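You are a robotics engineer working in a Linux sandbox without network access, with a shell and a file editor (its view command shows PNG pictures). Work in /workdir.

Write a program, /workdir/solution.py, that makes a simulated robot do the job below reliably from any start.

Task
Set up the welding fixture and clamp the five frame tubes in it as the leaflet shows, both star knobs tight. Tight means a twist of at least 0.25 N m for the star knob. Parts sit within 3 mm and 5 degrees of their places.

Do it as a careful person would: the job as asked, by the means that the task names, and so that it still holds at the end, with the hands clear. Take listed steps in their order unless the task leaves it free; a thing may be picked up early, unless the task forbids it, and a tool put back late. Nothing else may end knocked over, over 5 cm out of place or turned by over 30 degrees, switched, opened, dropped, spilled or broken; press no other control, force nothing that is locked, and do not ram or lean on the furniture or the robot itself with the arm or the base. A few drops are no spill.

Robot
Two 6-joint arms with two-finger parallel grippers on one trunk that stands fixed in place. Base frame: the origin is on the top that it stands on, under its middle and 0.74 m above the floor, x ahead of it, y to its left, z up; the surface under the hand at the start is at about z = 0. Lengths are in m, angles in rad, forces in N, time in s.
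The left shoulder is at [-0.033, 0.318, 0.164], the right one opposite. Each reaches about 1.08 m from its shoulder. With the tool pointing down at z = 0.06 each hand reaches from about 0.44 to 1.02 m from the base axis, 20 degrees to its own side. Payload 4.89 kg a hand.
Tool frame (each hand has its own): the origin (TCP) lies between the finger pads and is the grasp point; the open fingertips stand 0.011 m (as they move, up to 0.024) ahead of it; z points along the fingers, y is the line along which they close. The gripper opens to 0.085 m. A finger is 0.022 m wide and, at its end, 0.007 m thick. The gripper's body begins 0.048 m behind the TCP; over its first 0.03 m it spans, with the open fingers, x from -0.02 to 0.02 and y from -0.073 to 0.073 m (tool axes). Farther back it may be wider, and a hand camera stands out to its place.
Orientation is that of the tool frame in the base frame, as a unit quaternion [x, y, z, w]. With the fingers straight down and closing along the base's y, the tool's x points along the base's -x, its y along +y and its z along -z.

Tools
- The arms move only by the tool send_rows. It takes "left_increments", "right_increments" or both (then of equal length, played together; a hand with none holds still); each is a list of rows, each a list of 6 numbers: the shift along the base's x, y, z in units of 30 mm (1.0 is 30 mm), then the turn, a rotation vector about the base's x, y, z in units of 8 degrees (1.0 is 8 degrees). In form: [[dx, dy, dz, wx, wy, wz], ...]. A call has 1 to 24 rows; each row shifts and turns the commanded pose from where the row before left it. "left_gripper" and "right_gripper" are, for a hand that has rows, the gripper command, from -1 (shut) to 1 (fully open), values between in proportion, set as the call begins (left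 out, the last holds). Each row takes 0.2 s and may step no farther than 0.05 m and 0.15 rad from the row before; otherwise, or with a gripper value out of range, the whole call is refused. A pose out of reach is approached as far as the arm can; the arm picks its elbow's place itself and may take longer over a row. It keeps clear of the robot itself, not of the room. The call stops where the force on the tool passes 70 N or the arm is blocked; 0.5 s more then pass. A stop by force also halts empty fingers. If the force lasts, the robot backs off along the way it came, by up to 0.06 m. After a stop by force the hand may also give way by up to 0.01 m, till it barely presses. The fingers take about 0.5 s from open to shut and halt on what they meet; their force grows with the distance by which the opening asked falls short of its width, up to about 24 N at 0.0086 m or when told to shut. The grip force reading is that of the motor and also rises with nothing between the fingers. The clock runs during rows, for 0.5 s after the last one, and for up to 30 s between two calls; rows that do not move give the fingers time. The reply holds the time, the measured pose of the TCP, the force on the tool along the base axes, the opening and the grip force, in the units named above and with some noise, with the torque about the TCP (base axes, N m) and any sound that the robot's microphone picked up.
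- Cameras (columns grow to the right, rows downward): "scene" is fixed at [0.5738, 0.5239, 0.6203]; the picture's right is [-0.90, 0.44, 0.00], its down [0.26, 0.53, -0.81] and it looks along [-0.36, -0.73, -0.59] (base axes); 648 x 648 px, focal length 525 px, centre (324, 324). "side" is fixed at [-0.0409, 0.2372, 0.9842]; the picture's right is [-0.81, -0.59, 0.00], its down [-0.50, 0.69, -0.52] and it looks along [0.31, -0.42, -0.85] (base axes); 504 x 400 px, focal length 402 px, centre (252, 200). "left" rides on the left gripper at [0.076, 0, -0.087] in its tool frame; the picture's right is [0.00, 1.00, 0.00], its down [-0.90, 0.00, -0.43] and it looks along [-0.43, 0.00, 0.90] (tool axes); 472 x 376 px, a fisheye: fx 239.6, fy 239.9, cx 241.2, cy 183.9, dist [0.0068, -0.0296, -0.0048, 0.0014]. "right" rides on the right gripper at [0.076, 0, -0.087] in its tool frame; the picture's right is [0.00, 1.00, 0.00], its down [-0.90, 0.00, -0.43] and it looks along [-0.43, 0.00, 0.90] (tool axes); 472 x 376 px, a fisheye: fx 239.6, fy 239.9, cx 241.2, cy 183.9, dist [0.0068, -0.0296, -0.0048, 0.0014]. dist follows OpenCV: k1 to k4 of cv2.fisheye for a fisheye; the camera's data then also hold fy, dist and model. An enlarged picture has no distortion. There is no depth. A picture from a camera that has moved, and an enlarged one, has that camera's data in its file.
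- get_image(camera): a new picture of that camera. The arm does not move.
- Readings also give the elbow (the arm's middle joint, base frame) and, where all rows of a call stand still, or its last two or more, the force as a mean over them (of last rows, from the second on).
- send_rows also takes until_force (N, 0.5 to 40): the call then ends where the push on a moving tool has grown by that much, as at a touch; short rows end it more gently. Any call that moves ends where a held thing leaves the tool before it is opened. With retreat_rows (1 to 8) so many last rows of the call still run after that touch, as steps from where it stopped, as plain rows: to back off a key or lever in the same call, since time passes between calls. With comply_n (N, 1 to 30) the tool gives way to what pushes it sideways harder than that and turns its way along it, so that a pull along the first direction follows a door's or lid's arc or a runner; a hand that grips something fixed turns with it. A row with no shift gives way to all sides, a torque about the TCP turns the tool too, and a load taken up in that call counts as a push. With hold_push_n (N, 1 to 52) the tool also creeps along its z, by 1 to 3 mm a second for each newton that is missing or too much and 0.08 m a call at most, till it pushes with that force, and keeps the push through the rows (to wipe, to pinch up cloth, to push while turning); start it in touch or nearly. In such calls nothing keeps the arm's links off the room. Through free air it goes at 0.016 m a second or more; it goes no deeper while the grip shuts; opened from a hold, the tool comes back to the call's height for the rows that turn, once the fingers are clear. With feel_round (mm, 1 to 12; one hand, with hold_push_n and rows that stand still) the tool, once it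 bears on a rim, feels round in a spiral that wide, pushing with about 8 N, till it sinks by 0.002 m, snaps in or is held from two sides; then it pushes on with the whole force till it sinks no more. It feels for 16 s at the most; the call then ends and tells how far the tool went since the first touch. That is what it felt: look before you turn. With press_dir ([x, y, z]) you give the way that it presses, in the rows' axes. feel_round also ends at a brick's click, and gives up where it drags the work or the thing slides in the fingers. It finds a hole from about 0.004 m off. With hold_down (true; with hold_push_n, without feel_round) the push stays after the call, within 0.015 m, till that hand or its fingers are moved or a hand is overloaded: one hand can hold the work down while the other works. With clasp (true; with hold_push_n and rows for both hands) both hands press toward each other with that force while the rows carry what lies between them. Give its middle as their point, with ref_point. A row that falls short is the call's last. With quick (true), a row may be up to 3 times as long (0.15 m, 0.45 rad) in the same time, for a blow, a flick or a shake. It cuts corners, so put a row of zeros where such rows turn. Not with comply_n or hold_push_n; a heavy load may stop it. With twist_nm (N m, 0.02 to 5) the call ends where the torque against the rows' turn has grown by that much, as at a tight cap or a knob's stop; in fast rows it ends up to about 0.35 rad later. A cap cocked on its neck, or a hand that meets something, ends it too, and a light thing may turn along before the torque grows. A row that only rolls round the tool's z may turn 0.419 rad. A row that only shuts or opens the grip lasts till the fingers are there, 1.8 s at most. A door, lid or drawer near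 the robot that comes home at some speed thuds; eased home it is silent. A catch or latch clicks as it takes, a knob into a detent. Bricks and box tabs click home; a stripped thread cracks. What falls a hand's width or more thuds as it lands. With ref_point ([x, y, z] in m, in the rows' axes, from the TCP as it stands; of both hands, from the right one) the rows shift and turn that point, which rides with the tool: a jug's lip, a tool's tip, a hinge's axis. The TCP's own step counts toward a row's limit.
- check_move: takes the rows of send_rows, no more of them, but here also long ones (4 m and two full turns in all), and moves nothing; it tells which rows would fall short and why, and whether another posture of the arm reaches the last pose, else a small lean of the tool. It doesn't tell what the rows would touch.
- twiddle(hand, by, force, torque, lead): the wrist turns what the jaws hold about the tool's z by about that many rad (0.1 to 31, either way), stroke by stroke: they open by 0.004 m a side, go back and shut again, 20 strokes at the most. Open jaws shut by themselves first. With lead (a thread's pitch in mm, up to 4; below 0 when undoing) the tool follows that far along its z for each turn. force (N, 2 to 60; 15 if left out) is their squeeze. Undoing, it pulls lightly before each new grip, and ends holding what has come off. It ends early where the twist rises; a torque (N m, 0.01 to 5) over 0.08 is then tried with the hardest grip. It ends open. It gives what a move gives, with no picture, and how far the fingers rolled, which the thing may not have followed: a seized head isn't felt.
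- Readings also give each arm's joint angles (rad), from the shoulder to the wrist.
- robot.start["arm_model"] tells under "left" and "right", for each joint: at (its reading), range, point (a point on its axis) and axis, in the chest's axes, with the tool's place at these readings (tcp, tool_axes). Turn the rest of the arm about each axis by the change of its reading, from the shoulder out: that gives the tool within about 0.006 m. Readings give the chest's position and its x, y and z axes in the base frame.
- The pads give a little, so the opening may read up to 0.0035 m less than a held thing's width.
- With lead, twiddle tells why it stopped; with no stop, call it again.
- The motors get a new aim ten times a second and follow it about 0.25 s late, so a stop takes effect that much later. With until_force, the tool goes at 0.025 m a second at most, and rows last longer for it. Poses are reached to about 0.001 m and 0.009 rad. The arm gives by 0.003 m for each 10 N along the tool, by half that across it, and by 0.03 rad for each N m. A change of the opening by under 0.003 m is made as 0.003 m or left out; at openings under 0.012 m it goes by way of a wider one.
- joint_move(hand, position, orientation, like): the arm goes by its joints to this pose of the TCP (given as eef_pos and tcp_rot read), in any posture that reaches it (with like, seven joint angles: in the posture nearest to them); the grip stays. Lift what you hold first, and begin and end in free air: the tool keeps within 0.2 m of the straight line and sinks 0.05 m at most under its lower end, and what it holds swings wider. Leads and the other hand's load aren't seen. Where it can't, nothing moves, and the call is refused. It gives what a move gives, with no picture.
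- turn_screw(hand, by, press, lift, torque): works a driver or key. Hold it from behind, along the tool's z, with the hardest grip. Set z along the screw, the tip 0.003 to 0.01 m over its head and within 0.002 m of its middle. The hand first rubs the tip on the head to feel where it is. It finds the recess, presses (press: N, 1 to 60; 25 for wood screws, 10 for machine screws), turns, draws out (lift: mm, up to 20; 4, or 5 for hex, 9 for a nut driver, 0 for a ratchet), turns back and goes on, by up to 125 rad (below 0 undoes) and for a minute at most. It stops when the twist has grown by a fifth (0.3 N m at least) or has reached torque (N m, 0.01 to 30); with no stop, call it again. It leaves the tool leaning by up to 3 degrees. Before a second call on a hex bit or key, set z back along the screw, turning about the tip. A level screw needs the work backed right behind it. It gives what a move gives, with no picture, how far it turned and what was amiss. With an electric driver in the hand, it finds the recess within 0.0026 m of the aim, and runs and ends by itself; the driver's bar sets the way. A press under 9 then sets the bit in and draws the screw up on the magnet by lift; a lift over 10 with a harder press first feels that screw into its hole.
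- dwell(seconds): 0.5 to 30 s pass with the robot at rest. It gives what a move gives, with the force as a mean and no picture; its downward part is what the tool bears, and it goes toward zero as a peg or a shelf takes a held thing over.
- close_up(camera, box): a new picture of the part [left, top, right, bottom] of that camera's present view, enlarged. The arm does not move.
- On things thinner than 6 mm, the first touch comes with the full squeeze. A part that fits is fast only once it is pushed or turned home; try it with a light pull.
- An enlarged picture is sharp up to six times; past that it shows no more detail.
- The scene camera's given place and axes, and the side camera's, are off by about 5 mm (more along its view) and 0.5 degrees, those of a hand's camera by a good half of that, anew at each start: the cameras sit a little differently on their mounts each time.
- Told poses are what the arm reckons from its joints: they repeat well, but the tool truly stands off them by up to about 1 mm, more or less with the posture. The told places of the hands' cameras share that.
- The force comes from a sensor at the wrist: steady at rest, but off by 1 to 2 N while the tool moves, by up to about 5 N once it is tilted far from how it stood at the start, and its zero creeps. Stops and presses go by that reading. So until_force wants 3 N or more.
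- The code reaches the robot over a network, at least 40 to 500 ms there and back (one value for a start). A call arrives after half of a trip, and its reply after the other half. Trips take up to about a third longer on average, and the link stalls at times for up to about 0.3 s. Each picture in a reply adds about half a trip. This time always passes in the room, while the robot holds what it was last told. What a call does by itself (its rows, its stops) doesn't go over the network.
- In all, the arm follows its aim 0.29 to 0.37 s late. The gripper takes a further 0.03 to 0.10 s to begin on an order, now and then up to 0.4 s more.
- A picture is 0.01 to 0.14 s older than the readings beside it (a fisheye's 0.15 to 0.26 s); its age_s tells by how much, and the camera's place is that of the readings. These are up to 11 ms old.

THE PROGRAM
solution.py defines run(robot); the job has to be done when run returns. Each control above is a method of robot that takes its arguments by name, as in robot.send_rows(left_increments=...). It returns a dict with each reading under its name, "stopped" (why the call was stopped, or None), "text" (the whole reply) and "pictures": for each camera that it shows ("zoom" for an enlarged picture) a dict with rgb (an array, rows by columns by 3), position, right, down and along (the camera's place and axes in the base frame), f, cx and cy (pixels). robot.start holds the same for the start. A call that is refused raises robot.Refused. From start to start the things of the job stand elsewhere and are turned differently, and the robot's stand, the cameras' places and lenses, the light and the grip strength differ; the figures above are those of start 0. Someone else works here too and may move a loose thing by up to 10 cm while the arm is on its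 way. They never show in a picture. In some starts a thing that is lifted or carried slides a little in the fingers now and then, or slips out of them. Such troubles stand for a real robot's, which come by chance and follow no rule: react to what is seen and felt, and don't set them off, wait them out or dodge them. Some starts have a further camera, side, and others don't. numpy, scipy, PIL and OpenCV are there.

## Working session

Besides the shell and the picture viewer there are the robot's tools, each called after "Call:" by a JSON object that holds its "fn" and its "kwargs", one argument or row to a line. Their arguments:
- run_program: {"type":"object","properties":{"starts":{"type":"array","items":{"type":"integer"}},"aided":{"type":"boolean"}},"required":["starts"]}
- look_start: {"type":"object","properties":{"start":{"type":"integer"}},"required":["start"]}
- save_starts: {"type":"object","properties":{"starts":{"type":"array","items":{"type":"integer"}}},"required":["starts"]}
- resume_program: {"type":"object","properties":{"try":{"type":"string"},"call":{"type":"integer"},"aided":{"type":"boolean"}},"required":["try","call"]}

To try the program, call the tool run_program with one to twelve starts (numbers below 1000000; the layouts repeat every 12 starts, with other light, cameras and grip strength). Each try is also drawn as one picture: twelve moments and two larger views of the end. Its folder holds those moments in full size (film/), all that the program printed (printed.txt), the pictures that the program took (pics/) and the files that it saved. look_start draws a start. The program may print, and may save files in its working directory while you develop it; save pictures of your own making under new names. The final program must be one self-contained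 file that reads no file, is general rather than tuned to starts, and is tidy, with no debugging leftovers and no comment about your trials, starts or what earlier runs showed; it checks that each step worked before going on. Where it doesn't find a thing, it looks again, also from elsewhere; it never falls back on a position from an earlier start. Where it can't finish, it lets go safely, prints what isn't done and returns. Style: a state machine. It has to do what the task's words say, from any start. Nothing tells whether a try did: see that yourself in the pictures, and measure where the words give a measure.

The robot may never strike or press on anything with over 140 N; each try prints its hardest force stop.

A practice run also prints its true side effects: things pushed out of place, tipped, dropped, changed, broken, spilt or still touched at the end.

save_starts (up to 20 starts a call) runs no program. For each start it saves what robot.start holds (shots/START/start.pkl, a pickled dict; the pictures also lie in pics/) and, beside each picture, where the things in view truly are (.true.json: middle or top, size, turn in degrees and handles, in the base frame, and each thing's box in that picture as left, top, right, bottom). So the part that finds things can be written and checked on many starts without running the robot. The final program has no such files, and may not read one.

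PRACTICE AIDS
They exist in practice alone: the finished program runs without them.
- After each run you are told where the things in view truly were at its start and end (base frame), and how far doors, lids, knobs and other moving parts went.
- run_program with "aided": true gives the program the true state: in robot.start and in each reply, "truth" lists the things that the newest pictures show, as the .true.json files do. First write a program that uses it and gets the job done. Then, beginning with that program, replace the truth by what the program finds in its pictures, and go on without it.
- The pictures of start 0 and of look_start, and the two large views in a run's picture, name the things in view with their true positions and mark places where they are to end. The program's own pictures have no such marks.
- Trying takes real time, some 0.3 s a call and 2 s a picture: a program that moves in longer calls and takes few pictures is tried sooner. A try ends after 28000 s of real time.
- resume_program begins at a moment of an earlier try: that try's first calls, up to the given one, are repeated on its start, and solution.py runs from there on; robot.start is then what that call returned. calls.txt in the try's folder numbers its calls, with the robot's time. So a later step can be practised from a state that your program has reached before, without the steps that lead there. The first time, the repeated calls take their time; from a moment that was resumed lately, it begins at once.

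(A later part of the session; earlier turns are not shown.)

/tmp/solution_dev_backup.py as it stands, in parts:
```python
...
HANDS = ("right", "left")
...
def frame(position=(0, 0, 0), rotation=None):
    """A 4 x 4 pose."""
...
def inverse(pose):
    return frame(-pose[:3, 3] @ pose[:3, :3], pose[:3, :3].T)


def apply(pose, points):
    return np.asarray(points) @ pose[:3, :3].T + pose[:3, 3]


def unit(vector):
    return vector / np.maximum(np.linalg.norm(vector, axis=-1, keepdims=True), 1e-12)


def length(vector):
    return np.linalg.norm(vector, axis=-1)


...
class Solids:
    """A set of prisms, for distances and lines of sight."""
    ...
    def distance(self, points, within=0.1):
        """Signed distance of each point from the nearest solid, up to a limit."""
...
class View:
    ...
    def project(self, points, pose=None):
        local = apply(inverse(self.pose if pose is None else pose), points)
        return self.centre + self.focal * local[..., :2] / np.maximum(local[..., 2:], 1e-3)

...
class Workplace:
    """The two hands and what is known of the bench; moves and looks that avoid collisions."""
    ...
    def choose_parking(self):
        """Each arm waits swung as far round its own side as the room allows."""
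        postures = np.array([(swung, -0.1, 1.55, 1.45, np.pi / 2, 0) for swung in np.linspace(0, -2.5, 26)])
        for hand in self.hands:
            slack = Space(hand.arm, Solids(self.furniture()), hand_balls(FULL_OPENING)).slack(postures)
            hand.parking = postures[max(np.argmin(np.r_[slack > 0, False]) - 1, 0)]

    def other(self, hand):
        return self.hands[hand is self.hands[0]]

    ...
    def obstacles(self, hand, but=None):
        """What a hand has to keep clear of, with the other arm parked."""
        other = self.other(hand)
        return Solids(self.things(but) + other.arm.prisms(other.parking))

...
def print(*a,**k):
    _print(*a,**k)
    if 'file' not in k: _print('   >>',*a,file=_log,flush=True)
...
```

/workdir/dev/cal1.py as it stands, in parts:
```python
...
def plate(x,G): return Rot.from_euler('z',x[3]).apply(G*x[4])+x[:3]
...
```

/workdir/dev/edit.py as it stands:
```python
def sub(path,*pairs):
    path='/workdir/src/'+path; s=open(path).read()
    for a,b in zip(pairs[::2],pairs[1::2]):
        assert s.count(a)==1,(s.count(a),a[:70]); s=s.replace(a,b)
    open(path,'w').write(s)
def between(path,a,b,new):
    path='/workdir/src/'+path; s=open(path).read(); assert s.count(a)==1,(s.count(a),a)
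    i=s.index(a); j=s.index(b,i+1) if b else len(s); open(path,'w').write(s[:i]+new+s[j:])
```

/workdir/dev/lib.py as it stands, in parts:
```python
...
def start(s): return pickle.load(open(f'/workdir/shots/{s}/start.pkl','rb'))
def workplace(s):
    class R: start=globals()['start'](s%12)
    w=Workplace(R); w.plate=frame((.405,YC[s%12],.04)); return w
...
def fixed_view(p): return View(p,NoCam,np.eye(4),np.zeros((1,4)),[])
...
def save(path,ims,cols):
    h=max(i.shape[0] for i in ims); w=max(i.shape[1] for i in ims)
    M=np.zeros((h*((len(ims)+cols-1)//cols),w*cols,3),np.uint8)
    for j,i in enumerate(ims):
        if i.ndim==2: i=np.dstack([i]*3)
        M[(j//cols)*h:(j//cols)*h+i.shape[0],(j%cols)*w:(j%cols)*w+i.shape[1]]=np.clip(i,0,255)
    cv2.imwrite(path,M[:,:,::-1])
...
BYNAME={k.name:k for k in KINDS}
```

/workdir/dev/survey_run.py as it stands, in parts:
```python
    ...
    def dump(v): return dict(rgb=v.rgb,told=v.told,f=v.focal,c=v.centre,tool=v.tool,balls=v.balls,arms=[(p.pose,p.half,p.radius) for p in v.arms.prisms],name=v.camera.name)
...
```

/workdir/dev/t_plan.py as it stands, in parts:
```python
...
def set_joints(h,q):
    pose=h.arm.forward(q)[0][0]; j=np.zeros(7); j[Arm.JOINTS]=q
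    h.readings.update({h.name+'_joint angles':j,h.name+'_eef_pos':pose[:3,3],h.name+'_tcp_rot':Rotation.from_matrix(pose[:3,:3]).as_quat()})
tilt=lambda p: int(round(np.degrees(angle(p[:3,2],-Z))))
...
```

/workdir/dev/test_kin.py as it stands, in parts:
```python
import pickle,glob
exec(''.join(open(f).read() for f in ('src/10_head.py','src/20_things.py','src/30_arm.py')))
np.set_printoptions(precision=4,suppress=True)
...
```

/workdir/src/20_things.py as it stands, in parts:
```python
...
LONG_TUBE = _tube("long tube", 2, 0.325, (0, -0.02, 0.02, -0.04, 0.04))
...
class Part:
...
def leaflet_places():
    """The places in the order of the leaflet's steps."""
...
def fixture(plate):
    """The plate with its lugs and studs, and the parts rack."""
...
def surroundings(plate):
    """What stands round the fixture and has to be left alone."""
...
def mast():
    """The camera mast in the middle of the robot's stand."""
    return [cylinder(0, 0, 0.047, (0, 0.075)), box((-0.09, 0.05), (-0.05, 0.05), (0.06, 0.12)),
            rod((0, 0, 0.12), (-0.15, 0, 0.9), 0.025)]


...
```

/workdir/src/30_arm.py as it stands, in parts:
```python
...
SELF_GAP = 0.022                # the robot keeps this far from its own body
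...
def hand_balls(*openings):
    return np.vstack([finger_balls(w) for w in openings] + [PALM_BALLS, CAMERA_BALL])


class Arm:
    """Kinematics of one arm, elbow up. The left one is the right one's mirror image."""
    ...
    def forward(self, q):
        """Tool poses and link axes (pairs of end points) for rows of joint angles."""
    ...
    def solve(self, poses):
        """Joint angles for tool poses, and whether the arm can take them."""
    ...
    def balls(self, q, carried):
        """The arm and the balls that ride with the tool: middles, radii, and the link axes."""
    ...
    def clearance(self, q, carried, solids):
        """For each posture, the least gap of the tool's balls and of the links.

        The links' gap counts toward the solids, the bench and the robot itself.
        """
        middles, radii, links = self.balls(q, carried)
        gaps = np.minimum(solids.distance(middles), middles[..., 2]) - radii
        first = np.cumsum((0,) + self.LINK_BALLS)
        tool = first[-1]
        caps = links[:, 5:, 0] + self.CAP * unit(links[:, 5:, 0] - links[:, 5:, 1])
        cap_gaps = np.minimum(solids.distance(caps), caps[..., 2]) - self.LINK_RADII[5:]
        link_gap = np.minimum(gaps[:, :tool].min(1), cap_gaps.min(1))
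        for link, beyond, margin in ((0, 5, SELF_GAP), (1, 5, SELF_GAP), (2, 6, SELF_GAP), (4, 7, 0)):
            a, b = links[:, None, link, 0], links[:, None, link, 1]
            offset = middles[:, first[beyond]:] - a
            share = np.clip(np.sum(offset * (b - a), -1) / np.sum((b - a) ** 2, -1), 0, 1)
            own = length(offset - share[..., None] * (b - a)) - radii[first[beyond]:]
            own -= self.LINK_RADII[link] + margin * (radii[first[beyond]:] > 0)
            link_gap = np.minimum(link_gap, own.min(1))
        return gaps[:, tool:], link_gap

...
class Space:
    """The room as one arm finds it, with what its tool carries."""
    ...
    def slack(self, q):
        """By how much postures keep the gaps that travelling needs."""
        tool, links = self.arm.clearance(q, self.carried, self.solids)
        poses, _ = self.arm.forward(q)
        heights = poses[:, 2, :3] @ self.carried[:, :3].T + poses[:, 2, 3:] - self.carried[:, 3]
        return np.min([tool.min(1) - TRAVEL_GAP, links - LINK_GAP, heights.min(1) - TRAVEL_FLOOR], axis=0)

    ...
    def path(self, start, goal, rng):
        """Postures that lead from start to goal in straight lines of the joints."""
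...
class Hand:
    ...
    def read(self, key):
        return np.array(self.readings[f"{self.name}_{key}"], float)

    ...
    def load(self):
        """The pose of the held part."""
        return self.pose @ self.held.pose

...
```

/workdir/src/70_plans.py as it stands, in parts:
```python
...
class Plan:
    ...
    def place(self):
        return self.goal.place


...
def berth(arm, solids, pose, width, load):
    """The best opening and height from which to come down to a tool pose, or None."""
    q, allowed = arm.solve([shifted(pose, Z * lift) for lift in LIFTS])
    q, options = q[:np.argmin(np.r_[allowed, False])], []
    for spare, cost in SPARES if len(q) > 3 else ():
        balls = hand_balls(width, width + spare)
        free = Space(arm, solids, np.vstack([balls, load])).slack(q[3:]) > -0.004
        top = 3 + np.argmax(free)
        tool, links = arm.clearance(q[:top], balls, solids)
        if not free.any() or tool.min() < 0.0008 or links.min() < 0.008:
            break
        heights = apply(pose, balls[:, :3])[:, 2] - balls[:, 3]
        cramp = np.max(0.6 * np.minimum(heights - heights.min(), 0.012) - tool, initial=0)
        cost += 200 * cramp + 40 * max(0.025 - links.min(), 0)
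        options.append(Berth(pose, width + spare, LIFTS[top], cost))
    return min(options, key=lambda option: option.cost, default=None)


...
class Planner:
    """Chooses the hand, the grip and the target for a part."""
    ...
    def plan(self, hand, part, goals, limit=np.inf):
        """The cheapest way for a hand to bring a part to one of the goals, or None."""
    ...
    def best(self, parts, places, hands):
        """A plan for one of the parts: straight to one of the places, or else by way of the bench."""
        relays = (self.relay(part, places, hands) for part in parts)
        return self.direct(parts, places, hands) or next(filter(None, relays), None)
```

```bash
cd /workdir && cat dev/lib.py | head -40; cat > /tmp/lean.py <<'E'
exec(open('/workdir/dev/lib.py').read())
np.set_printoptions(precision=4,suppress=True,linewidth=200)
def case(run,view,q=None,lift=None,along=0,tcp=None):
    C=pickle.load(open(f'/workdir/runs/{run}/checks.pkl','rb')); st=C[min(C)]['start']
    arm=Arm(st['arm_model']['right'],st['chest position'])
    d=pickle.load(open(f'/workdir/runs/{run}/views/{view}.pkl','rb'))
    kind=BYNAME[d['held'][0]]; hp=d['held'][1]
    if q is None:
        a=pickle.load(open(f'/workdir/runs/{run}/views/{view-1}.pkl','rb'))
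        tool=a['tool'].copy(); tool[:3,3]=tcp; q=arm.solve(tool)[0][0]
    tool,links=arm.forward(q); tool=tool[0]; links=links[0]
    for al in along:
        pts=apply(tool@hp@frame((0,0,al)),kind.bulk)
        side=unit(links[1,1]-links[1,0]); o=pts-links[1,0]; s=o@side; r=o-s[:,None]*side
        cap=np.hypot(np.maximum(s-0.155,0),length(r))-0.062
        k=np.argmin(cap); print(run,'al',al,'q',q,'gap capsule',round(cap[k],4),'pt',pts[k],'s',round(s[k],3),'r',round(length(r[k]),3))
        for S in (0.17,0.19,0.2,0.21,0.22):
            m=s<S; print('    s<',S,'min r',length(r[m]).min().round(4) if m.any() else None,end='')
        print()
        ab=links[2,1]-links[2,0]; t=np.clip((pts-links[2,0])@ab/(ab@ab),0,1); print('    link2 gap',(length(pts-links[2,0]-t[:,None]*ab)-0.056).min())
case('019_start40',86,tcp=(0.0859,-0.5991,0.0907),along=[0])
case('019_start44',82,tcp=(0.1064,-0.6069,0.0905),along=[0])
case('019_start37',53,q=np.array([-1.401,-0.508,2.499,2.016,1.574,0.122]),along=[0,0.03,-0.03])
E
python /tmp/lean.py
```

```text
import pickle,glob,json,sys,time
exec(''.join(open(f).read() for f in sorted(glob.glob('/workdir/src/*.py'))))
np.set_printoptions(precision=4,suppress=True,linewidth=200)
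YC=[-.34,-.44,-.09,-.04,-.54,-.14,-.44,-.54,-.44,-.54,-.44,-.04]
def start(s): return pickle.load(open(f'/workdir/shots/{s}/start.pkl','rb'))
def workplace(s):
    class R: start=globals()['start'](s%12)
    w=Workplace(R); w.plate=frame((.405,YC[s%12],.04)); return w
class NoCam: error=np.eye(4); name='fixed'
def fixed_view(p): return View(p,NoCam,np.eye(4),np.zeros((1,4)),[])
def draw_prisms(im,view,prisms,col=(0,255,0),sc=1):
    for p in prisms:
        a,b=p.ring(-p.half[2]),p.ring(p.half[2])
        segs=[(a[i-1],a[i]) for i in range(len(a))]+[(b[i-1],b[i]) for i in range(len(a))]+[(a[i],b[i]) for i in range(0,len(a),max(1,len(a)//4))]
        for u,v in segs:
            P=np.linspace(u,v,12); ok=apply(inverse(view.pose),P)[:,2]>0.03
            if ok.sum()>1:
                uv=view.project(P[ok])*sc-0.5
                cv2.polylines(im,[np.int32(np.clip(uv,-1e4,1e4)*16)],False,col,1,cv2.LINE_AA,4)
def save(path,ims,cols):
    h=max(i.shape[0] for i in ims); w=max(i.shape[1] for i in ims)
    M=np.zeros((h*((len(ims)+cols-1)//cols),w*cols,3),np.uint8)
    for j,i in enumerate(ims):
        if i.ndim==2: i=np.dstack([i]*3)
        M[(j//cols)*h:(j//cols)*h+i.shape[0],(j%cols)*w:(j%cols)*w+i.shape[1]]=np.clip(i,0,255)
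    cv2.imwrite(path,M[:,:,::-1])
def undump(d,cams):
    R=d['told']
    p=dict(rgb=d['rgb'],position=R[:3,3],right=R[:3,0],down=R[:3,1],along=R[:3,2],f=d['f'],cx=d['c'][0],cy=d['c'][1])
    v=View(p,cams[d['name']],d['tool'],np.zeros((1,4)),[Prism(*a) for a in d['arms']]); v.balls=d['balls']; return v
def load_survey(path):
    s=int(path.rstrip('/').split('start')[1]); D=pickle.load(open(path+'/survey.pkl','rb')); w=workplace(s)
    cams={h.name:h.camera for h in w.hands}
    for n,c in cams.items(): c.error=D['error'][n]
    w.plate=D['plate']
    return w,{k:[undump(d,cams) for d in v] for k,v in D['cal'].items()},[undump(d,cams) for d in D['survey']],[undump(d,cams) for d in D['search']]
def truth(s):
    out=[]
    for f in sorted(glob.glob(f'/workdir/shots/{s%12}/pics/*.true.json')):
        for t in json.load(open(f))['things']:
019_start40 al 0 q [-2.316  -0.2152  2.4661  1.4676  1.544   0.0354] gap capsule 0.0168 pt [ 0.1418 -0.526   0.0885] s 0.132 r 0.079
    s< 0.17 min r 0.0788    s< 0.19 min r 0.0788    s< 0.2 min r 0.0788    s< 0.21 min r 0.0788    s< 0.22 min r 0.0788
    link2 gap 0.022855083839860325
019_start44 al 0 q [-2.2873 -0.2297  2.4785  1.4691  1.4719  0.1017] gap capsule 0.0132 pt [ 0.1805 -0.5263  0.0891] s 0.161 r 0.075
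    s< 0.17 min r 0.075    s< 0.19 min r 0.075    s< 0.2 min r 0.075    s< 0.21 min r 0.075    s< 0.22 min r 0.075
    link2 gap 0.02239348769005415
019_start37 al 0 q [-1.401 -0.508  2.499  2.016  1.574  0.122] gap capsule 0.0395 pt [ 0.2145 -0.4897  0.1277] s 0.141 r 0.102
    s< 0.17 min r 0.1015    s< 0.19 min r 0.1015    s< 0.2 min r 0.1015    s< 0.21 min r 0.1015    s< 0.22 min r 0.1015
    link2 gap 0.045577739676160516
019_start37 al 0.03 q [-1.401 -0.508  2.499  2.016  1.574  0.122] gap capsule 0.0676 pt [ 0.216  -0.5197  0.1284] s 0.137 r 0.13
    s< 0.17 min r 0.1296    s< 0.19 min r 0.1296    s< 0.2 min r 0.1296    s< 0.21 min r 0.1296    s< 0.22 min r 0.1296
    link2 gap 0.0735837931655014
019_start37 al -0.03 q [-1.401 -0.508  2.499  2.016  1.574  0.122] gap capsule 0.0129 pt [ 0.2131 -0.4597  0.127 ] s 0.144 r 0.075
    s< 0.17 min r 0.0749    s< 0.19 min r 0.0749    s< 0.2 min r 0.0749    s< 0.21 min r 0.0749    s< 0.22 min r 0.0749
    link2 gap 0.019127324884333656
```

```bash
cd /workdir
cat > dev/t_seq.py <<'E'
exec(open('/workdir/dev/t_plan.py').read().split("if __name__")[0])
def from_run(run):
    C=pickle.load(open(f'/workdir/runs/{run}/checks.pkl','rb')); c=C[min(C)]
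    class R: start=c['start']
    w=Workplace(R); w.plate=c['plate']; w.choose_parking()
    for h in w.hands: h.plate=w.plate
    w.parts=[Part(BYNAME[n],p,sc) for n,p,pl,sc in c['parts']]
    return w
if __name__=='__main__':
  for run in sys.argv[1:]:
    w=from_run(run)
    for h in w.hands: set_joints(h,h.parking)
    P=Planner(w); places=leaflet_places(); t0=time.time(); out=[]
    for it in range(32):
        todo=[p for p in places if p.part is None]
        if not todo: break
        todo=[p for p in todo if p.step==todo[0].step]
        loose=[p for p in w.parts if p.kind is todo[0].kind and p.place is None]
        if not loose:
            todo[0].part=True; continue
        t=time.time(); plan=P.best(loose,todo,w.hands)
        if plan is None: out.append(f'NOPLAN {todo[0].label} {[p.middle for p in loose]}'); todo[0].part=True; w.parts.remove(loose[0]); continue
        h=plan.hand; set_joints(w.other(h),w.other(h).parking)
        q0=h.arm.solve(plan.pick.hover)[0][0]; q1=h.arm.solve(plan.drop.hover)[0][0]
        w.parts.remove(plan.part); sp=Space(h.arm,w.obstacles(h),np.vstack([hand_balls(plan.width),plan.part.kind.balls(inverse(plan.grip))]))
        try: n=len(sp.path(q0,q1,w.rng))
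        except Trouble: n='NOPATH'
        set_joints(h,q1); w.parts.append(plan.part)
        plan.part.pose=w.plate@plan.target; plan.part.place=plan.place
        if plan.place: plan.place.part=plan.part
        (plan.cost>6 or not plan.place or n=="NOPATH") and out.append(f"{plan.part.kind.name[:5]}{h.name[0].upper()}{'' if plan.place else '*'} c{plan.cost:.0f} t{tilt(plan.pick.pose)}/{tilt(plan.drop.pose)}"+(f' {n}' if n=='NOPATH' else ''))
    print(run[-2:],np.round(w.hands[0].arm.shoulder,2),f'{time.time()-t0:.0f}s',' | '.join(out),flush=True)
E
(python dev/t_seq.py 019_start3{6,7,8,9} 019_start4{0,1} > /tmp/sa0.txt 2>&1 & python dev/t_seq.py 019_start4{2,3,4,5,6,7} > /tmp/sb0.txt 2>&1; wait; cat /tmp/sa0.txt /tmp/sb0.txt)
```

```text
36 [ 0.06 -0.42  0.16] 14s long R c6 t15/15 NOPATH
37 [ 0.06 -0.42  0.16] 19s stop R* c9 t30/60 | stop R* c10 t0/0 | stop R c7 t45/45 | shortR c7 t15/15
38 [ 0.06 -0.42  0.16] 14s stop R* c11 t15/15 | stop L c9 t60/30
39 [ 0.06 -0.42  0.16] 15s shortR* c11 t45/45
40 [ 0.06 -0.42  0.16] 8s long R* c11 t30/30 | shortR* c10 t45/45
41 [ 0.06 -0.42  0.16] 109s stop R* c18 t1/0 | stop R* c14 t60/30 | stop R c7 t45/45 | NOPLAN step 5, stop pin 4 of 4 [array([0.4636, 0.0716, 0.0307])] | shortR c8 t30/30 | thickR c8 t30/30
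42 [ 0.06 -0.42  0.16] 17s shortR* c11 t45/45
43 [ 0.06 -0.42  0.16] 13s long R c7 t30/30 | stop R c7 t45/45
44 [ 0.06 -0.42  0.16] 25s stop R* c9 t0/0 | stop R c8 t45/45 | shortR* c11 t45/45 | thickR c8 t45/45
45 [ 0.06 -0.42  0.16] 15s corneR c8 t35/45 | long R* c10 t30/30 | stop R c6 t30/30
46 [ 0.06 -0.42  0.16] 10s 
47 [ 0.06 -0.42  0.16] 16s 
```

```bash
cd /workdir && python - <<'E'
import sys; sys.path.insert(0,'/workdir/dev')
from edit import *
sub('30_arm.py',
"""            own = length(offset - share[..., None] * (b - a)) - radii[first[beyond]:]
            own -= self.LINK_RADII[link] + margin * (radii[first[beyond]:] > 0)
            link_gap = np.minimum(link_gap, own.min(1))
""","""            own = length(offset - share[..., None] * (b - a)) - radii[first[beyond]:]
            link_gap = np.minimum(link_gap, own.min(1) - self.LINK_RADII[link] - margin)
""")
sub('70_plans.py',
"""        free = Space(arm, solids, np.vstack([balls, load])).slack(q[3:]) > -0.004
        top = 3 + np.argmax(free)
        tool, links = arm.clearance(q[:top], balls, solids)
""","""        carried = np.vstack([balls, load])
        free = Space(arm, solids, carried).slack(q[3:]) > -0.004
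        top = 3 + np.argmax(free)
        tool, links = arm.clearance(q[:top], carried, solids)
        tool = tool[:, :len(balls)]
""")
E
(python dev/t_seq.py 019_start3{6,7,8,9} 019_start4{0,7} > /tmp/sa1.txt 2>&1 & python dev/t_seq.py 019_start4{2,3,4,5,6} > /tmp/sb1.txt 2>&1; wait; cat /tmp/sa1.txt /tmp/sb1.txt)
```

```text
36 [ 0.06 -0.42  0.16] 11s NOPLAN step 3, long tube 1 of 2 [array([ 0.2195, -0.5437,  0.0125])]
37 [ 0.06 -0.42  0.16] 17s stop R* c9 t30/60 | stop R* c10 t0/0 | stop R c7 t45/45 | shortR c7 t15/15
38 [ 0.06 -0.42  0.16] 13s stop R* c11 t15/15 | stop L c9 t60/30
39 [ 0.06 -0.42  0.16] 15s shortR* c11 t45/45
40 [ 0.06 -0.42  0.16] 8s long R* c11 t30/30 | NOPLAN step 6, short tube 1 of 1 [array([ 0.1067, -0.5772,  0.0125])]
47 [ 0.06 -0.42  0.16] 16s 
42 [ 0.06 -0.42  0.16] 15s NOPLAN step 3, long tube 2 of 2 [array([ 0.0848, -0.6408,  0.0125])] | NOPLAN step 6, short tube 1 of 1 [array([ 0.2149, -0.5058,  0.0125])]
43 [ 0.06 -0.42  0.16] 13s long R c7 t30/30 | stop R c7 t45/45
44 [ 0.06 -0.42  0.16] 23s stop R* c9 t0/0 | stop R c8 t45/45 | NOPLAN step 6, short tube 1 of 1 [array([ 0.1421, -0.5754,  0.0125])] | thickR c8 t45/45
45 [ 0.06 -0.42  0.16] 15s corneR c8 t35/45 | long R* c10 t30/30 | stop R c6 t30/30
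46 [ 0.06 -0.42  0.16] 11s 
```

```bash
cd /workdir && grep -n ">>" runs/019_start41/trace.txt | cut -c1-120; awk '/no hand can get hold/{f=1} f{print; n++} n>22{exit}' runs/019_start41/trace.txt | cut -c1-200; grep -n "plan .* stop pin" runs/019_start41/trace.txt | cut -c1-170
```

```text
104:   >> carry: the left arm did not get where it was sent (stopped in row 7 (left hand): the held thing left the tool;
145:   >> grasp: the corner block is not in the fingers
255:   >> grasp: the short tube is not in the fingers
417:   >> carry: the right arm did not get where it was sent (stopped in row 19 (right hand): the held thing left the to
451:   >> choose: no hand can get hold of the stop pin
485:   >> inspect: the short tube does not show as it did
504:   >> The short tube has slid in the fingers.
520:   >> inspect: the short tube does not show as it did
743:   >> The fixture is set up and both knobs are tight.
744:   >> real 2524s cpu 270s troubles 7 mem 322
   >> choose: no hand can get hold of the stop pin
   TROUBLE
recover call 582 clock 1345.1
search call 584 clock 1357.9
   stock v100-103 1s gone []
   found stop pin 0.86 [0.464 0.07  0.026] up [0. 0. 1.] truth_err [-0.1 -1.7  0. ] tilt 0 
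choose call 596 clock 1380.3
   plan right stop pin [0.464 0.07  0.026] -> step 5, stop pin 1 of 4 cost 3.1 tilt 15/15
approach call 596 clock 1380.3
      597 send_rows {'right_gripper': 0.08} [0.4757 0.0046 0.244 ] F [-0.8 -0.7 -1.6] T [ 0.15 -0.05 -0.06] w 0.046 
   approach v104 stop pin score 0.96/0.86 at [0.464 0.069 0.026] truth_err [ 0.1 -2.5  0. ] tilt 0
grasp call 600 clock 1393.1
      602 send_rows {'until_force': 6} [0.4651 0.0751 0.0911] F [ 1.1 -1.2 -1.4] T [ 0.1   0.17 -0.04] w 0.046 
      603 send_rows {'until_force': 5} [0.4652 0.0752 0.0637] F [ 0.8 -0.8 -1. ] T [ 0.07  0.13 -0.05] w 0.046 
      604 send_rows {'right_gripper': -1.0} [0.4652 0.0753 0.0639] F [ 0.4 -0.7  1.4] T [-0.03  0.15 -0.05] w 0.0237 
      605 send_rows {'until_force': 25} [0.465  0.0748 0.1287] F [ 1.1 -1.3 -3.4] T [ 0.11  0.18 -0.07] w 0.0237 
carry call 605 clock 1405.2
gauge call 607 clock 1411.5
   held v105 truth_err [-0.9 -2.3  0.2] tilt 1
seat call 609 clock 1412.5
      610 send_rows {'until_force': 10} [ 0.4076 -0.2614  0.1394] F [ 0.6 -0.6 -2.4] T [ 0.05  0.12 -0.03] w 0.0237 
      611 send_rows {'until_force': 8} [ 0.4074 -0.2613  0.1167] F [ 0.9 -1.  -3. ] T [ 0.09  0.16 -0.04] w 0.0237 
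      612 send_rows {'until_force': 8} [ 0.4076 -0.2615  0.0904] F [ 0.4 -1.  -0.5] T [-0.01  0.18 -0.04] w 0.0237 stopped in row 16 (right hand): TOUCH
324:   plan right stop pin [0.172 0.036 0.026] -> step 5, stop pin 3 of 4 cost 0.1 tilt 0/0
327:   plan right stop pin [0.173 0.035 0.026] -> step 5, stop pin 3 of 4 cost 0.1 tilt 0/0
351:   plan left stop pin [ 0.112 -0.119  0.026] -> step 5, stop pin 2 of 4 cost 0.5 tilt 0/0
354:   plan left stop pin [ 0.11  -0.12   0.026] -> step 5, stop pin 2 of 4 cost 0.2 tilt 0/0
378:   plan right stop pin [0.401 0.27  0.034] -> [-0.26  0.38 -0.  ] cost 17.7 tilt 1/0
381:   plan right stop pin [0.401 0.27  0.034] -> [-0.26  0.38 -0.  ] cost 17.3 tilt 1/0
401:   plan right stop pin [0.144 0.239 0.026] -> [-0.25  0.38 -0.03] cost 14.2 tilt 60/30
405:   plan right stop pin [0.146 0.241 0.026] -> [-0.25  0.38 -0.03] cost 14.3 tilt 60/30
427:   plan right stop pin [0.178 0.099 0.012] -> step 5, stop pin 4 of 4 cost 6.7 tilt 60/30
458:   plan right stop pin [0.464 0.07  0.026] -> step 5, stop pin 1 of 4 cost 3.1 tilt 15/15
```

```bash
cd /workdir && ls shots/5/pics runs/019_start41/film; cat > /tmp/ov.py <<'E'
exec(open('/workdir/dev/lib.py').read())
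ims=[]
for s,cam in((5,'scene'),(3,'scene'),(0,'side'),(3,'side')):
    st=start(s); w=workplace(s)
    if cam not in st['pictures']: continue
    v=fixed_view(st['pictures'][cam]); sc=4
    im=cv2.resize(v.rgb,None,fx=sc,fy=sc,interpolation=cv2.INTER_CUBIC); raw=im.copy()
    h=w.hands[0]; _,links=h.arm.forward(h.joints); a,b=links[0,1]; side=unit(b-a); up=unit(links[0,2,1]-links[0,2,0]); fw=np.cross(side,up)
    for ss,r,col in((0.138,0.062,(0,255,0)),(0.138,0.08,(255,0,0)),(0.2,0.062,(255,255,0))):
        t=np.linspace(0,2*np.pi,60)[:,None]; P=a+ss*side+r*(np.cos(t)*up+np.sin(t)*fw)
        cv2.polylines(im,[np.int32(v.project(P)*sc)],False,col,1,cv2.LINE_AA)
    c=np.int32(v.project(a+0.1*side)*sc); c=np.clip(c,260,np.array(im.shape[1::-1])-260)
    ims.append(im[c[1]-260:c[1]+260,c[0]-260:c[0]+260])
save('/workdir/v/a.png',ims,2)
E
python /tmp/ov.py
```

```text
runs/019_start41/film:
00_0s.png
01_52s.png
02_106s.png
03_183s.png
04_339s.png
05_522s.png
06_721s.png
07_935s.png
08_1158s.png
09_1431s.png
10_1765s.png
11_2274s.png

shots/5/pics:
000_left.json
000_left.png
000_left.true.json
000_right.json
000_right.png
000_right.true.json
000_scene.json
000_scene.png
000_scene.true.json
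000_side.json
000_side.png
000_side.true.json
```

View /workdir/v/a.png

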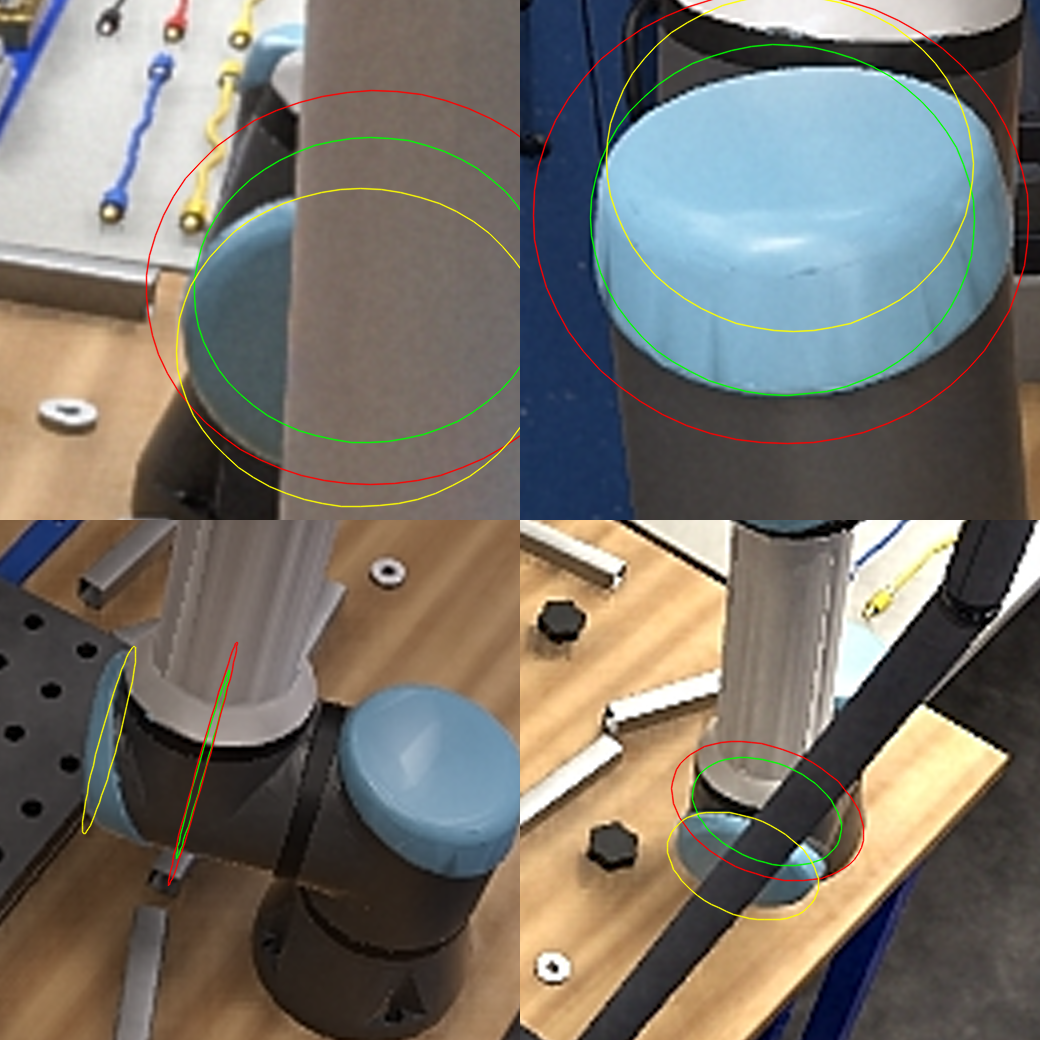

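```bash
cd /workdir && cat > /tmp/lean2.py <<'E'
exec(open('/workdir/dev/lib.py').read())
import os,re
def armpts(arm,q,pts):
    _,links=arm.forward(q); links=links[0]; a,b=links[1]; side=unit(b-a); up=unit(links[2,1]-links[2,0]); fw=np.cross(side,up)*arm.mirror[1]
    return (pts-a)@np.array([side,up,fw]).T
rows=[]
for run in sorted(glob.glob('/workdir/runs/01[4-9]_start*')):
    if not os.path.exists(run+'/checks.pkl'): continue
    C=pickle.load(open(run+'/checks.pkl','rb')); st=C[min(C)].get('start')
    if not st or 'arm_model' not in st: continue
    n=len(glob.glob(run+'/views/*.pkl')); prev=None
    for i in range(n):
        d=pickle.load(open(f'{run}/views/{i}.pkl','rb'))
        if d['state']=='gauge' and prev['state']=='approach' and 'tube' in d['held'][0]:
            arm=Arm(st['arm_model'][d['name']],st['chest position']); kind=BYNAME[d['held'][0]]
            q=arm.solve(prev['tool'])[0][0]; P=armpts(arm,q,apply(prev['tool']@d['held'][1],kind.bulk))
            gap=np.hypot(np.maximum(P[:,0]-0.155,0),length(P[:,1:]))-0.062; k=gap.argmin()
            if gap[k]<0.045: rows.append((run[-11:],i,gap[k],P[k],P)); print(run[-11:],i,d['held'][0],round(gap[k],4),P[k].round(3))
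        prev=d
run='/workdir/runs/019_start37'; C=pickle.load(open(run+'/checks.pkl','rb')); st=C[min(C)]['start']; arm=Arm(st['arm_model']['right'],st['chest position'])
d=pickle.load(open(run+'/views/53.pkl','rb')); q=np.array([-1.401,-0.508,2.499,2.016,1.574,0.122])
P=armpts(arm,q,apply(arm.forward(q)[0][0]@d['held'][1]@frame((0,0,-0.03)),LONG_TUBE.bulk)); gap=np.hypot(np.maximum(P[:,0]-0.155,0),length(P[:,1:]))-0.062; print('37',P[gap.argmin()].round(3),d['held'][1].round(3))
pickle.dump(rows,open('/tmp/rows.pkl','wb'))
E
python /tmp/lean2.py
```

```text
014_start13 85 short tube 0.0317 [ 0.117 -0.093  0.007]
017_start24 51 long tube 0.0112 [ 0.131 -0.065 -0.034]
017_start25 99 short tube 0.0325 [ 0.112 -0.094  0.008]
017_start28 86 short tube 0.0153 [ 0.129 -0.077  0.005]
017_start30 48 long tube 0.0143 [ 0.12  -0.075 -0.016]
017_start30 85 short tube 0.0127 [ 0.162 -0.073 -0.014]
017_start32 60 long tube 0.0298 [ 0.151 -0.092  0.006]
017_start32 107 short tube 0.0127 [ 0.161 -0.073 -0.017]
017_start34 47 long tube 0.0374 [ 0.151 -0.097  0.02 ]
019_start36 51 long tube 0.0114 [ 0.132 -0.064 -0.037]
019_start37 118 short tube 0.0324 [ 0.116 -0.094  0.007]
019_start40 86 short tube 0.016 [ 0.132 -0.078  0.004]
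019_start42 48 long tube 0.0142 [ 0.123 -0.074 -0.016]
019_start42 85 short tube 0.0126 [ 0.162 -0.073 -0.015]
019_start44 51 long tube 0.0306 [ 0.153 -0.092  0.011]
019_start44 82 short tube 0.012 [ 0.16  -0.072 -0.017]
019_start46 47 long tube 0.0374 [ 0.149 -0.097  0.022]
37 [ 0.144 -0.064  0.039] [[ 0.    -0.001 -1.    -0.   ]
 [ 1.     0.     0.     0.   ]
 [ 0.    -1.     0.001  0.017]
 [ 0.     0.     0.     1.   ]]
```

```bash
cd /workdir && for x in 014_start13:85 017_start24:51 017_start25:99 017_start28:86 017_start30:48 017_start30:85 017_start32:60 017_start32:107 019_start36:51 019_start40:86 019_start42:48 019_start42:85 019_start44:51 019_start44:82; do r=${x%:*}; v=${x#*:}; echo "== $x"; grep -B9 "held v$v " runs/$r/trace.txt | grep "gripper': -1\|until_force': 25\|held\|glide" | cut -c1-170; done
```

```text
== 014_start13:85
      471 send_rows {'right_gripper': -1.0} [ 0.1716 -0.5826  0.0287] F [-0.8  0.2  1. ] T [ 0.   -0.14  0.  ] w 0.0248 
      472 send_rows {'until_force': 25} [ 0.1715 -0.5823  0.0938] F [-0.8 -0.8 -1.9] T [ 0.08 -0.16 -0.02] w 0.0248 
   held v85 score 0.59 shift [ 4.2 -0.5  0.4] turn [-0.   0.7  0. ] truth_err [-0.2 -0.5  0.1] tilt 0 -> truth_err [ 3.7 -0.  -1.3] tilt 0
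== 017_start24:51
      247 send_rows {'right_gripper': -1.0} [ 0.2231 -0.5676  0.0283] F [0.  0.6 0.5] T [-0.24 -0.04 -0.04] w 0.0247 
      248 send_rows {'until_force': 25} [ 0.223  -0.5673  0.0931] F [ 0.   0.5 -5. ] T [-0.26 -0.03 -0.01] w 0.0247 
   held v51 truth_err [-0.4  0.1  1.5] tilt 4
== 017_start25:99
      570 send_rows {'right_gripper': -1.0} [ 0.1707 -0.5825  0.0289] F [ 0.6 -0.5 -0.8] T [0.08 0.1  0.05] w 0.0251 hardest press of base, trunk or arm so far: 102 N sto
      571 send_rows {'until_force': 25} [ 0.1706 -0.5824  0.0938] F [ 1.3 -0.2 -2.9] T [0.03 0.21 0.06] w 0.0251 hardest press of base, trunk or arm so far: 102 N stops s
   held v99 truth_err [-0.7 -0.6  0.2] tilt 0
== 017_start28:86
      461 send_rows {'right_gripper': -1.0} [ 0.0852 -0.5981  0.0264] F [-1.8 -3.5  0.8] T [ 0.44 -0.27  0.14] w 0.0252 
      462 send_rows {'until_force': 25} [ 0.0843 -0.5992  0.0904] F [-5.9 -5.3 -5.8] T [-0.21  0.1   0.03] w 0.0248 the right upper arm leant on something, up to 7 N
   held v86 truth_err [0.  0.2 1.8] tilt 5
== 017_start30:48
      232 send_rows {'right_gripper': -1.0} [ 0.0829 -0.6451  0.0293] F [ 1.4  1.1 -0.8] T [-0.3   0.2   0.05] w 0.0248 
      233 send_rows {'until_force': 25} [ 0.0826 -0.6451  0.0935] F [ 0.1 -0.8 -5.8] T [-0.32  0.23  0.07] w 0.0248 
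   held v48 truth_err [ 0.2 -0.5 -0.1] tilt 3
== 017_start30:85
      478 send_rows {'right_gripper': -1.0} [ 0.2027 -0.551   0.0268] F [2.  1.2 1.4] T [-0.18  0.18  0.22] w 0.0248 
      479 send_rows {'until_force': 25} [ 0.2031 -0.5507  0.0908] F [ 2.1  0.6 -5.4] T [-0.43  0.18  0.11] w 0.0248 
   held v85 truth_err [ 0.  -0.1  2.9] tilt 6 SLID [-6.4 -0.   6.3] turn 0 -> truth_err [ 0.1 -0.1 -6.1] tilt 6
== 017_start32:60
      285 send_rows {'right_gripper': -1.0} [ 0.2341 -0.6073  0.0293] F [-0.5  0.2  1.5] T [-0.29 -0.13 -0.02] w 0.0254 
      286 send_rows {'until_force': 25} [ 0.2338 -0.6074  0.094 ] F [ 0.1  0.1 -2.9] T [0.01 0.03 0.  ] w 0.025 
   held v60 truth_err [-0.1  1.3 -0.2] tilt 0
== 017_start32:107
      588 send_rows {'right_gripper': -1.0} [ 0.1044 -0.6054  0.027 ] F [-0.9  0.5  1.6] T [-0.01  0.01 -0.12] w 0.025 
      589 send_rows {'until_force': 25} [ 0.1044 -0.606   0.0902] F [-0.9 -0.1 -4.8] T [-0.37  0.37 -0.21] w 0.025 the right upper arm leant on something, up to 5 N
   held v107 truth_err [ 0.1 -0.6  1.7] tilt 4 SLID [-7.8 -0.   7.8] turn 0 -> truth_err [ 0.2 -0.6 -9.3] tilt 4
== 019_start36:51
      248 send_rows {'right_gripper': -1.0} [ 0.2238 -0.5679  0.0289] F [0.  0.1 0.2] T [-0.13  0.05  0.  ] w 0.0248 
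      249 send_rows {'until_force': 25} [ 0.2238 -0.5671  0.0932] F [ 0.6 -0.8 -5.7] T [-0.14  0.04 -0.01] w 0.0248 
   held v51 truth_err [0.1 0.6 1.3] tilt 4
== 019_start40:86
      463 send_rows {'right_gripper': -1.0} [ 0.0866 -0.5984  0.0268] F [ 0.1 -3.9 -0.5] T [ 0.34 -0.02  0.3 ] w 0.025 
      464 send_rows {'until_force': 25} [ 0.0859 -0.5991  0.0907] F [-1.7 -6.3 -7.5] T [-0.07  0.25  0.18] w 0.025 the right upper arm leant on something, up to 7 N
   held v86 truth_err [1.7 1.3 1.2] tilt 5
== 019_start42:48
      231 send_rows {'right_gripper': -1.0} [ 0.0837 -0.6445  0.0288] F [ 1.2  0.1 -1.2] T [-0.13  0.27  0.05] w 0.0248 
      232 send_rows {'until_force': 25} [ 0.0835 -0.6444  0.0931] F [-0.1  0.4 -5.2] T [-0.07  0.02 -0.01] w 0.0248 
   held v48 truth_err [ 0.2  0.1 -0.1] tilt 3
== 019_start42:85
      475 send_rows {'right_gripper': -1.0} [ 0.2035 -0.5518  0.0265] F [ 0.3  1.4 -1.2] T [-0.09  0.02 -0.03] w 0.0248 
      476 send_rows {'until_force': 25} [ 0.204  -0.5515  0.0904] F [ 0.4 -0.7 -5.7] T [-0.29 -0.02 -0.22] w 0.0248 
   held v85 truth_err [ 0.2 -0.5  2.8] tilt 5
== 019_start44:51
      246 send_rows {'right_gripper': -1.0} [ 0.2354 -0.6076  0.0292] F [-0.2 -0.1 -0.2] T [-0.06 -0.05  0.  ] w 0.025 
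      247 send_rows {'until_force': 25} [ 0.2358 -0.6067  0.0945] F [-0.1  0.9 -4.1] T [-0.1  -0.03 -0.02] w 0.025 
   held v51 truth_err [-0.4  0.8 -0.6] tilt 0
== 019_start44:82
      458 send_rows {'right_gripper': -1.0} [ 0.1064 -0.6056  0.0264] F [0.6 1.2 0.1] T [-0.17  0.1  -0.02] w 0.0254 
      459 send_rows {'until_force': 25} [ 0.1064 -0.6069  0.0905] F [-1.3 -1.5 -7.7] T [-0.46  0.38 -0.14] w 0.025 the right upper arm leant on something, up to 5 N
   held v82 truth_err [0.7 1.1 2.3] tilt 3
```

```bash
cd /workdir && cat > /tmp/lean3.py <<'E'
exec(open('/workdir/dev/lib.py').read())
import os
res=[]
for run in sorted(glob.glob('/workdir/runs/019_start*')):
    C=pickle.load(open(run+'/checks.pkl','rb')); c=C[min(C)]; st=c['start']
    arms={n:Arm(st['arm_model'][n],st['chest position']) for n in HANDS}
    envs={'mast':Solids(mast()),'sur':Solids(surroundings(c['plate'])),'fix':Solids(fixture(c['plate']))}
    n=len(glob.glob(run+'/views/*.pkl'))
    for i in range(n):
        d=pickle.load(open(f'{run}/views/{i}.pkl','rb')); arm=arms[d['name']]
        q=arm.solve(d['tool'])[0]; m,r,links=arm.balls(q,np.zeros((0,4))); first=np.cumsum((0,)+Arm.LINK_BALLS)
        for e,S in envs.items():
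            g=(S.distance(m,0.2)-r)[0]
            for k in range(1,8): res.append((e,k,g[first[k]:first[k+1]].min(),run[-2:],i,d['state']))
        for k in range(4,8): res.append(('bench',k,(m[0,:,2]-r)[first[k]:first[k+1]].min(),run[-2:],i,d['state']))
for e in ('mast','sur','fix','bench'):
    for k in range(1,8):
        x=sorted([r for r in res if r[0]==e and r[1]==k],key=lambda r:r[2])
        if x and x[0][2]<0.05: print(e,k,sum(r[2]<0.035 for r in x),[(round(r[2],3),*r[3:]) for r in x[:4]])
E
python /tmp/lean3.py; grep -h "leant" runs/*/trace.txt | grep -o "the [a-z]* [a-z ]* leant[^.]*N" | sort | uniq -c
```

```text
mast 2 0 [(np.float64(0.04), '41', 71, 'search'), (np.float64(0.041), '39', 106, 'approach'), (np.float64(0.046), '42', 83, 'inspect'), (np.float64(0.05), '38', 63, 'approach')]
mast 3 8 [(np.float64(0.021), '39', 106, 'approach'), (np.float64(0.024), '41', 71, 'search'), (np.float64(0.029), '47', 27, 'survey'), (np.float64(0.03), '46', 20, 'survey')]
mast 4 1 [(np.float64(0.035), '41', 95, 'search'), (np.float64(0.042), '47', 27, 'survey'), (np.float64(0.043), '46', 20, 'survey'), (np.float64(0.043), '37', 20, 'survey')]
mast 5 3 [(np.float64(0.017), '41', 96, 'search'), (np.float64(0.024), '41', 116, 'search'), (np.float64(0.034), '41', 20, 'survey'), (np.float64(0.036), '39', 21, 'survey')]
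mast 6 4 [(np.float64(0.015), '41', 96, 'search'), (np.float64(0.025), '41', 116, 'search'), (np.float64(0.029), '41', 20, 'survey'), (np.float64(0.031), '38', 21, 'survey')]
mast 7 0 [(np.float64(0.04), '41', 56, 'approach'), (np.float64(0.047), '41', 20, 'survey'), (np.float64(0.051), '40', 76, 'inspect'), (np.float64(0.052), '41', 116, 'search')]
sur 1 78 [(np.float64(0.009), '42', 51, 'approach'), (np.float64(0.009), '42', 52, 'gauge'), (np.float64(0.012), '46', 40, 'verify'), (np.float64(0.012), '44', 14, 'survey')]
sur 2 21 [(np.float64(0.029), '42', 51, 'approach'), (np.float64(0.029), '42', 52, 'gauge'), (np.float64(0.03), '44', 13, 'survey'), (np.float64(0.03), '37', 13, 'survey')]
sur 6 3 [(np.float64(0.023), '38', 100, 'inspect'), (np.float64(0.033), '45', 64, 'inspect'), (np.float64(0.035), '42', 67, 'inspect'), (np.float64(0.036), '40', 107, 'inspect')]
sur 7 4 [(np.float64(0.022), '38', 100, 'inspect'), (np.float64(0.03), '45', 64, 'inspect'), (np.float64(0.032), '40', 107, 'inspect'), (np.float64(0.032), '42', 67, 'inspect')]
      1 the right forearm leant on something, up to 102 N hardest press of base, trunk or arm so far: 102 N
      1 the right upper arm leant on something, up to 26 N
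      1 the right upper arm leant on something, up to 28 N
      2 the right upper arm leant on something, up to 5 N
      2 the right upper arm leant on something, up to 7 N
```

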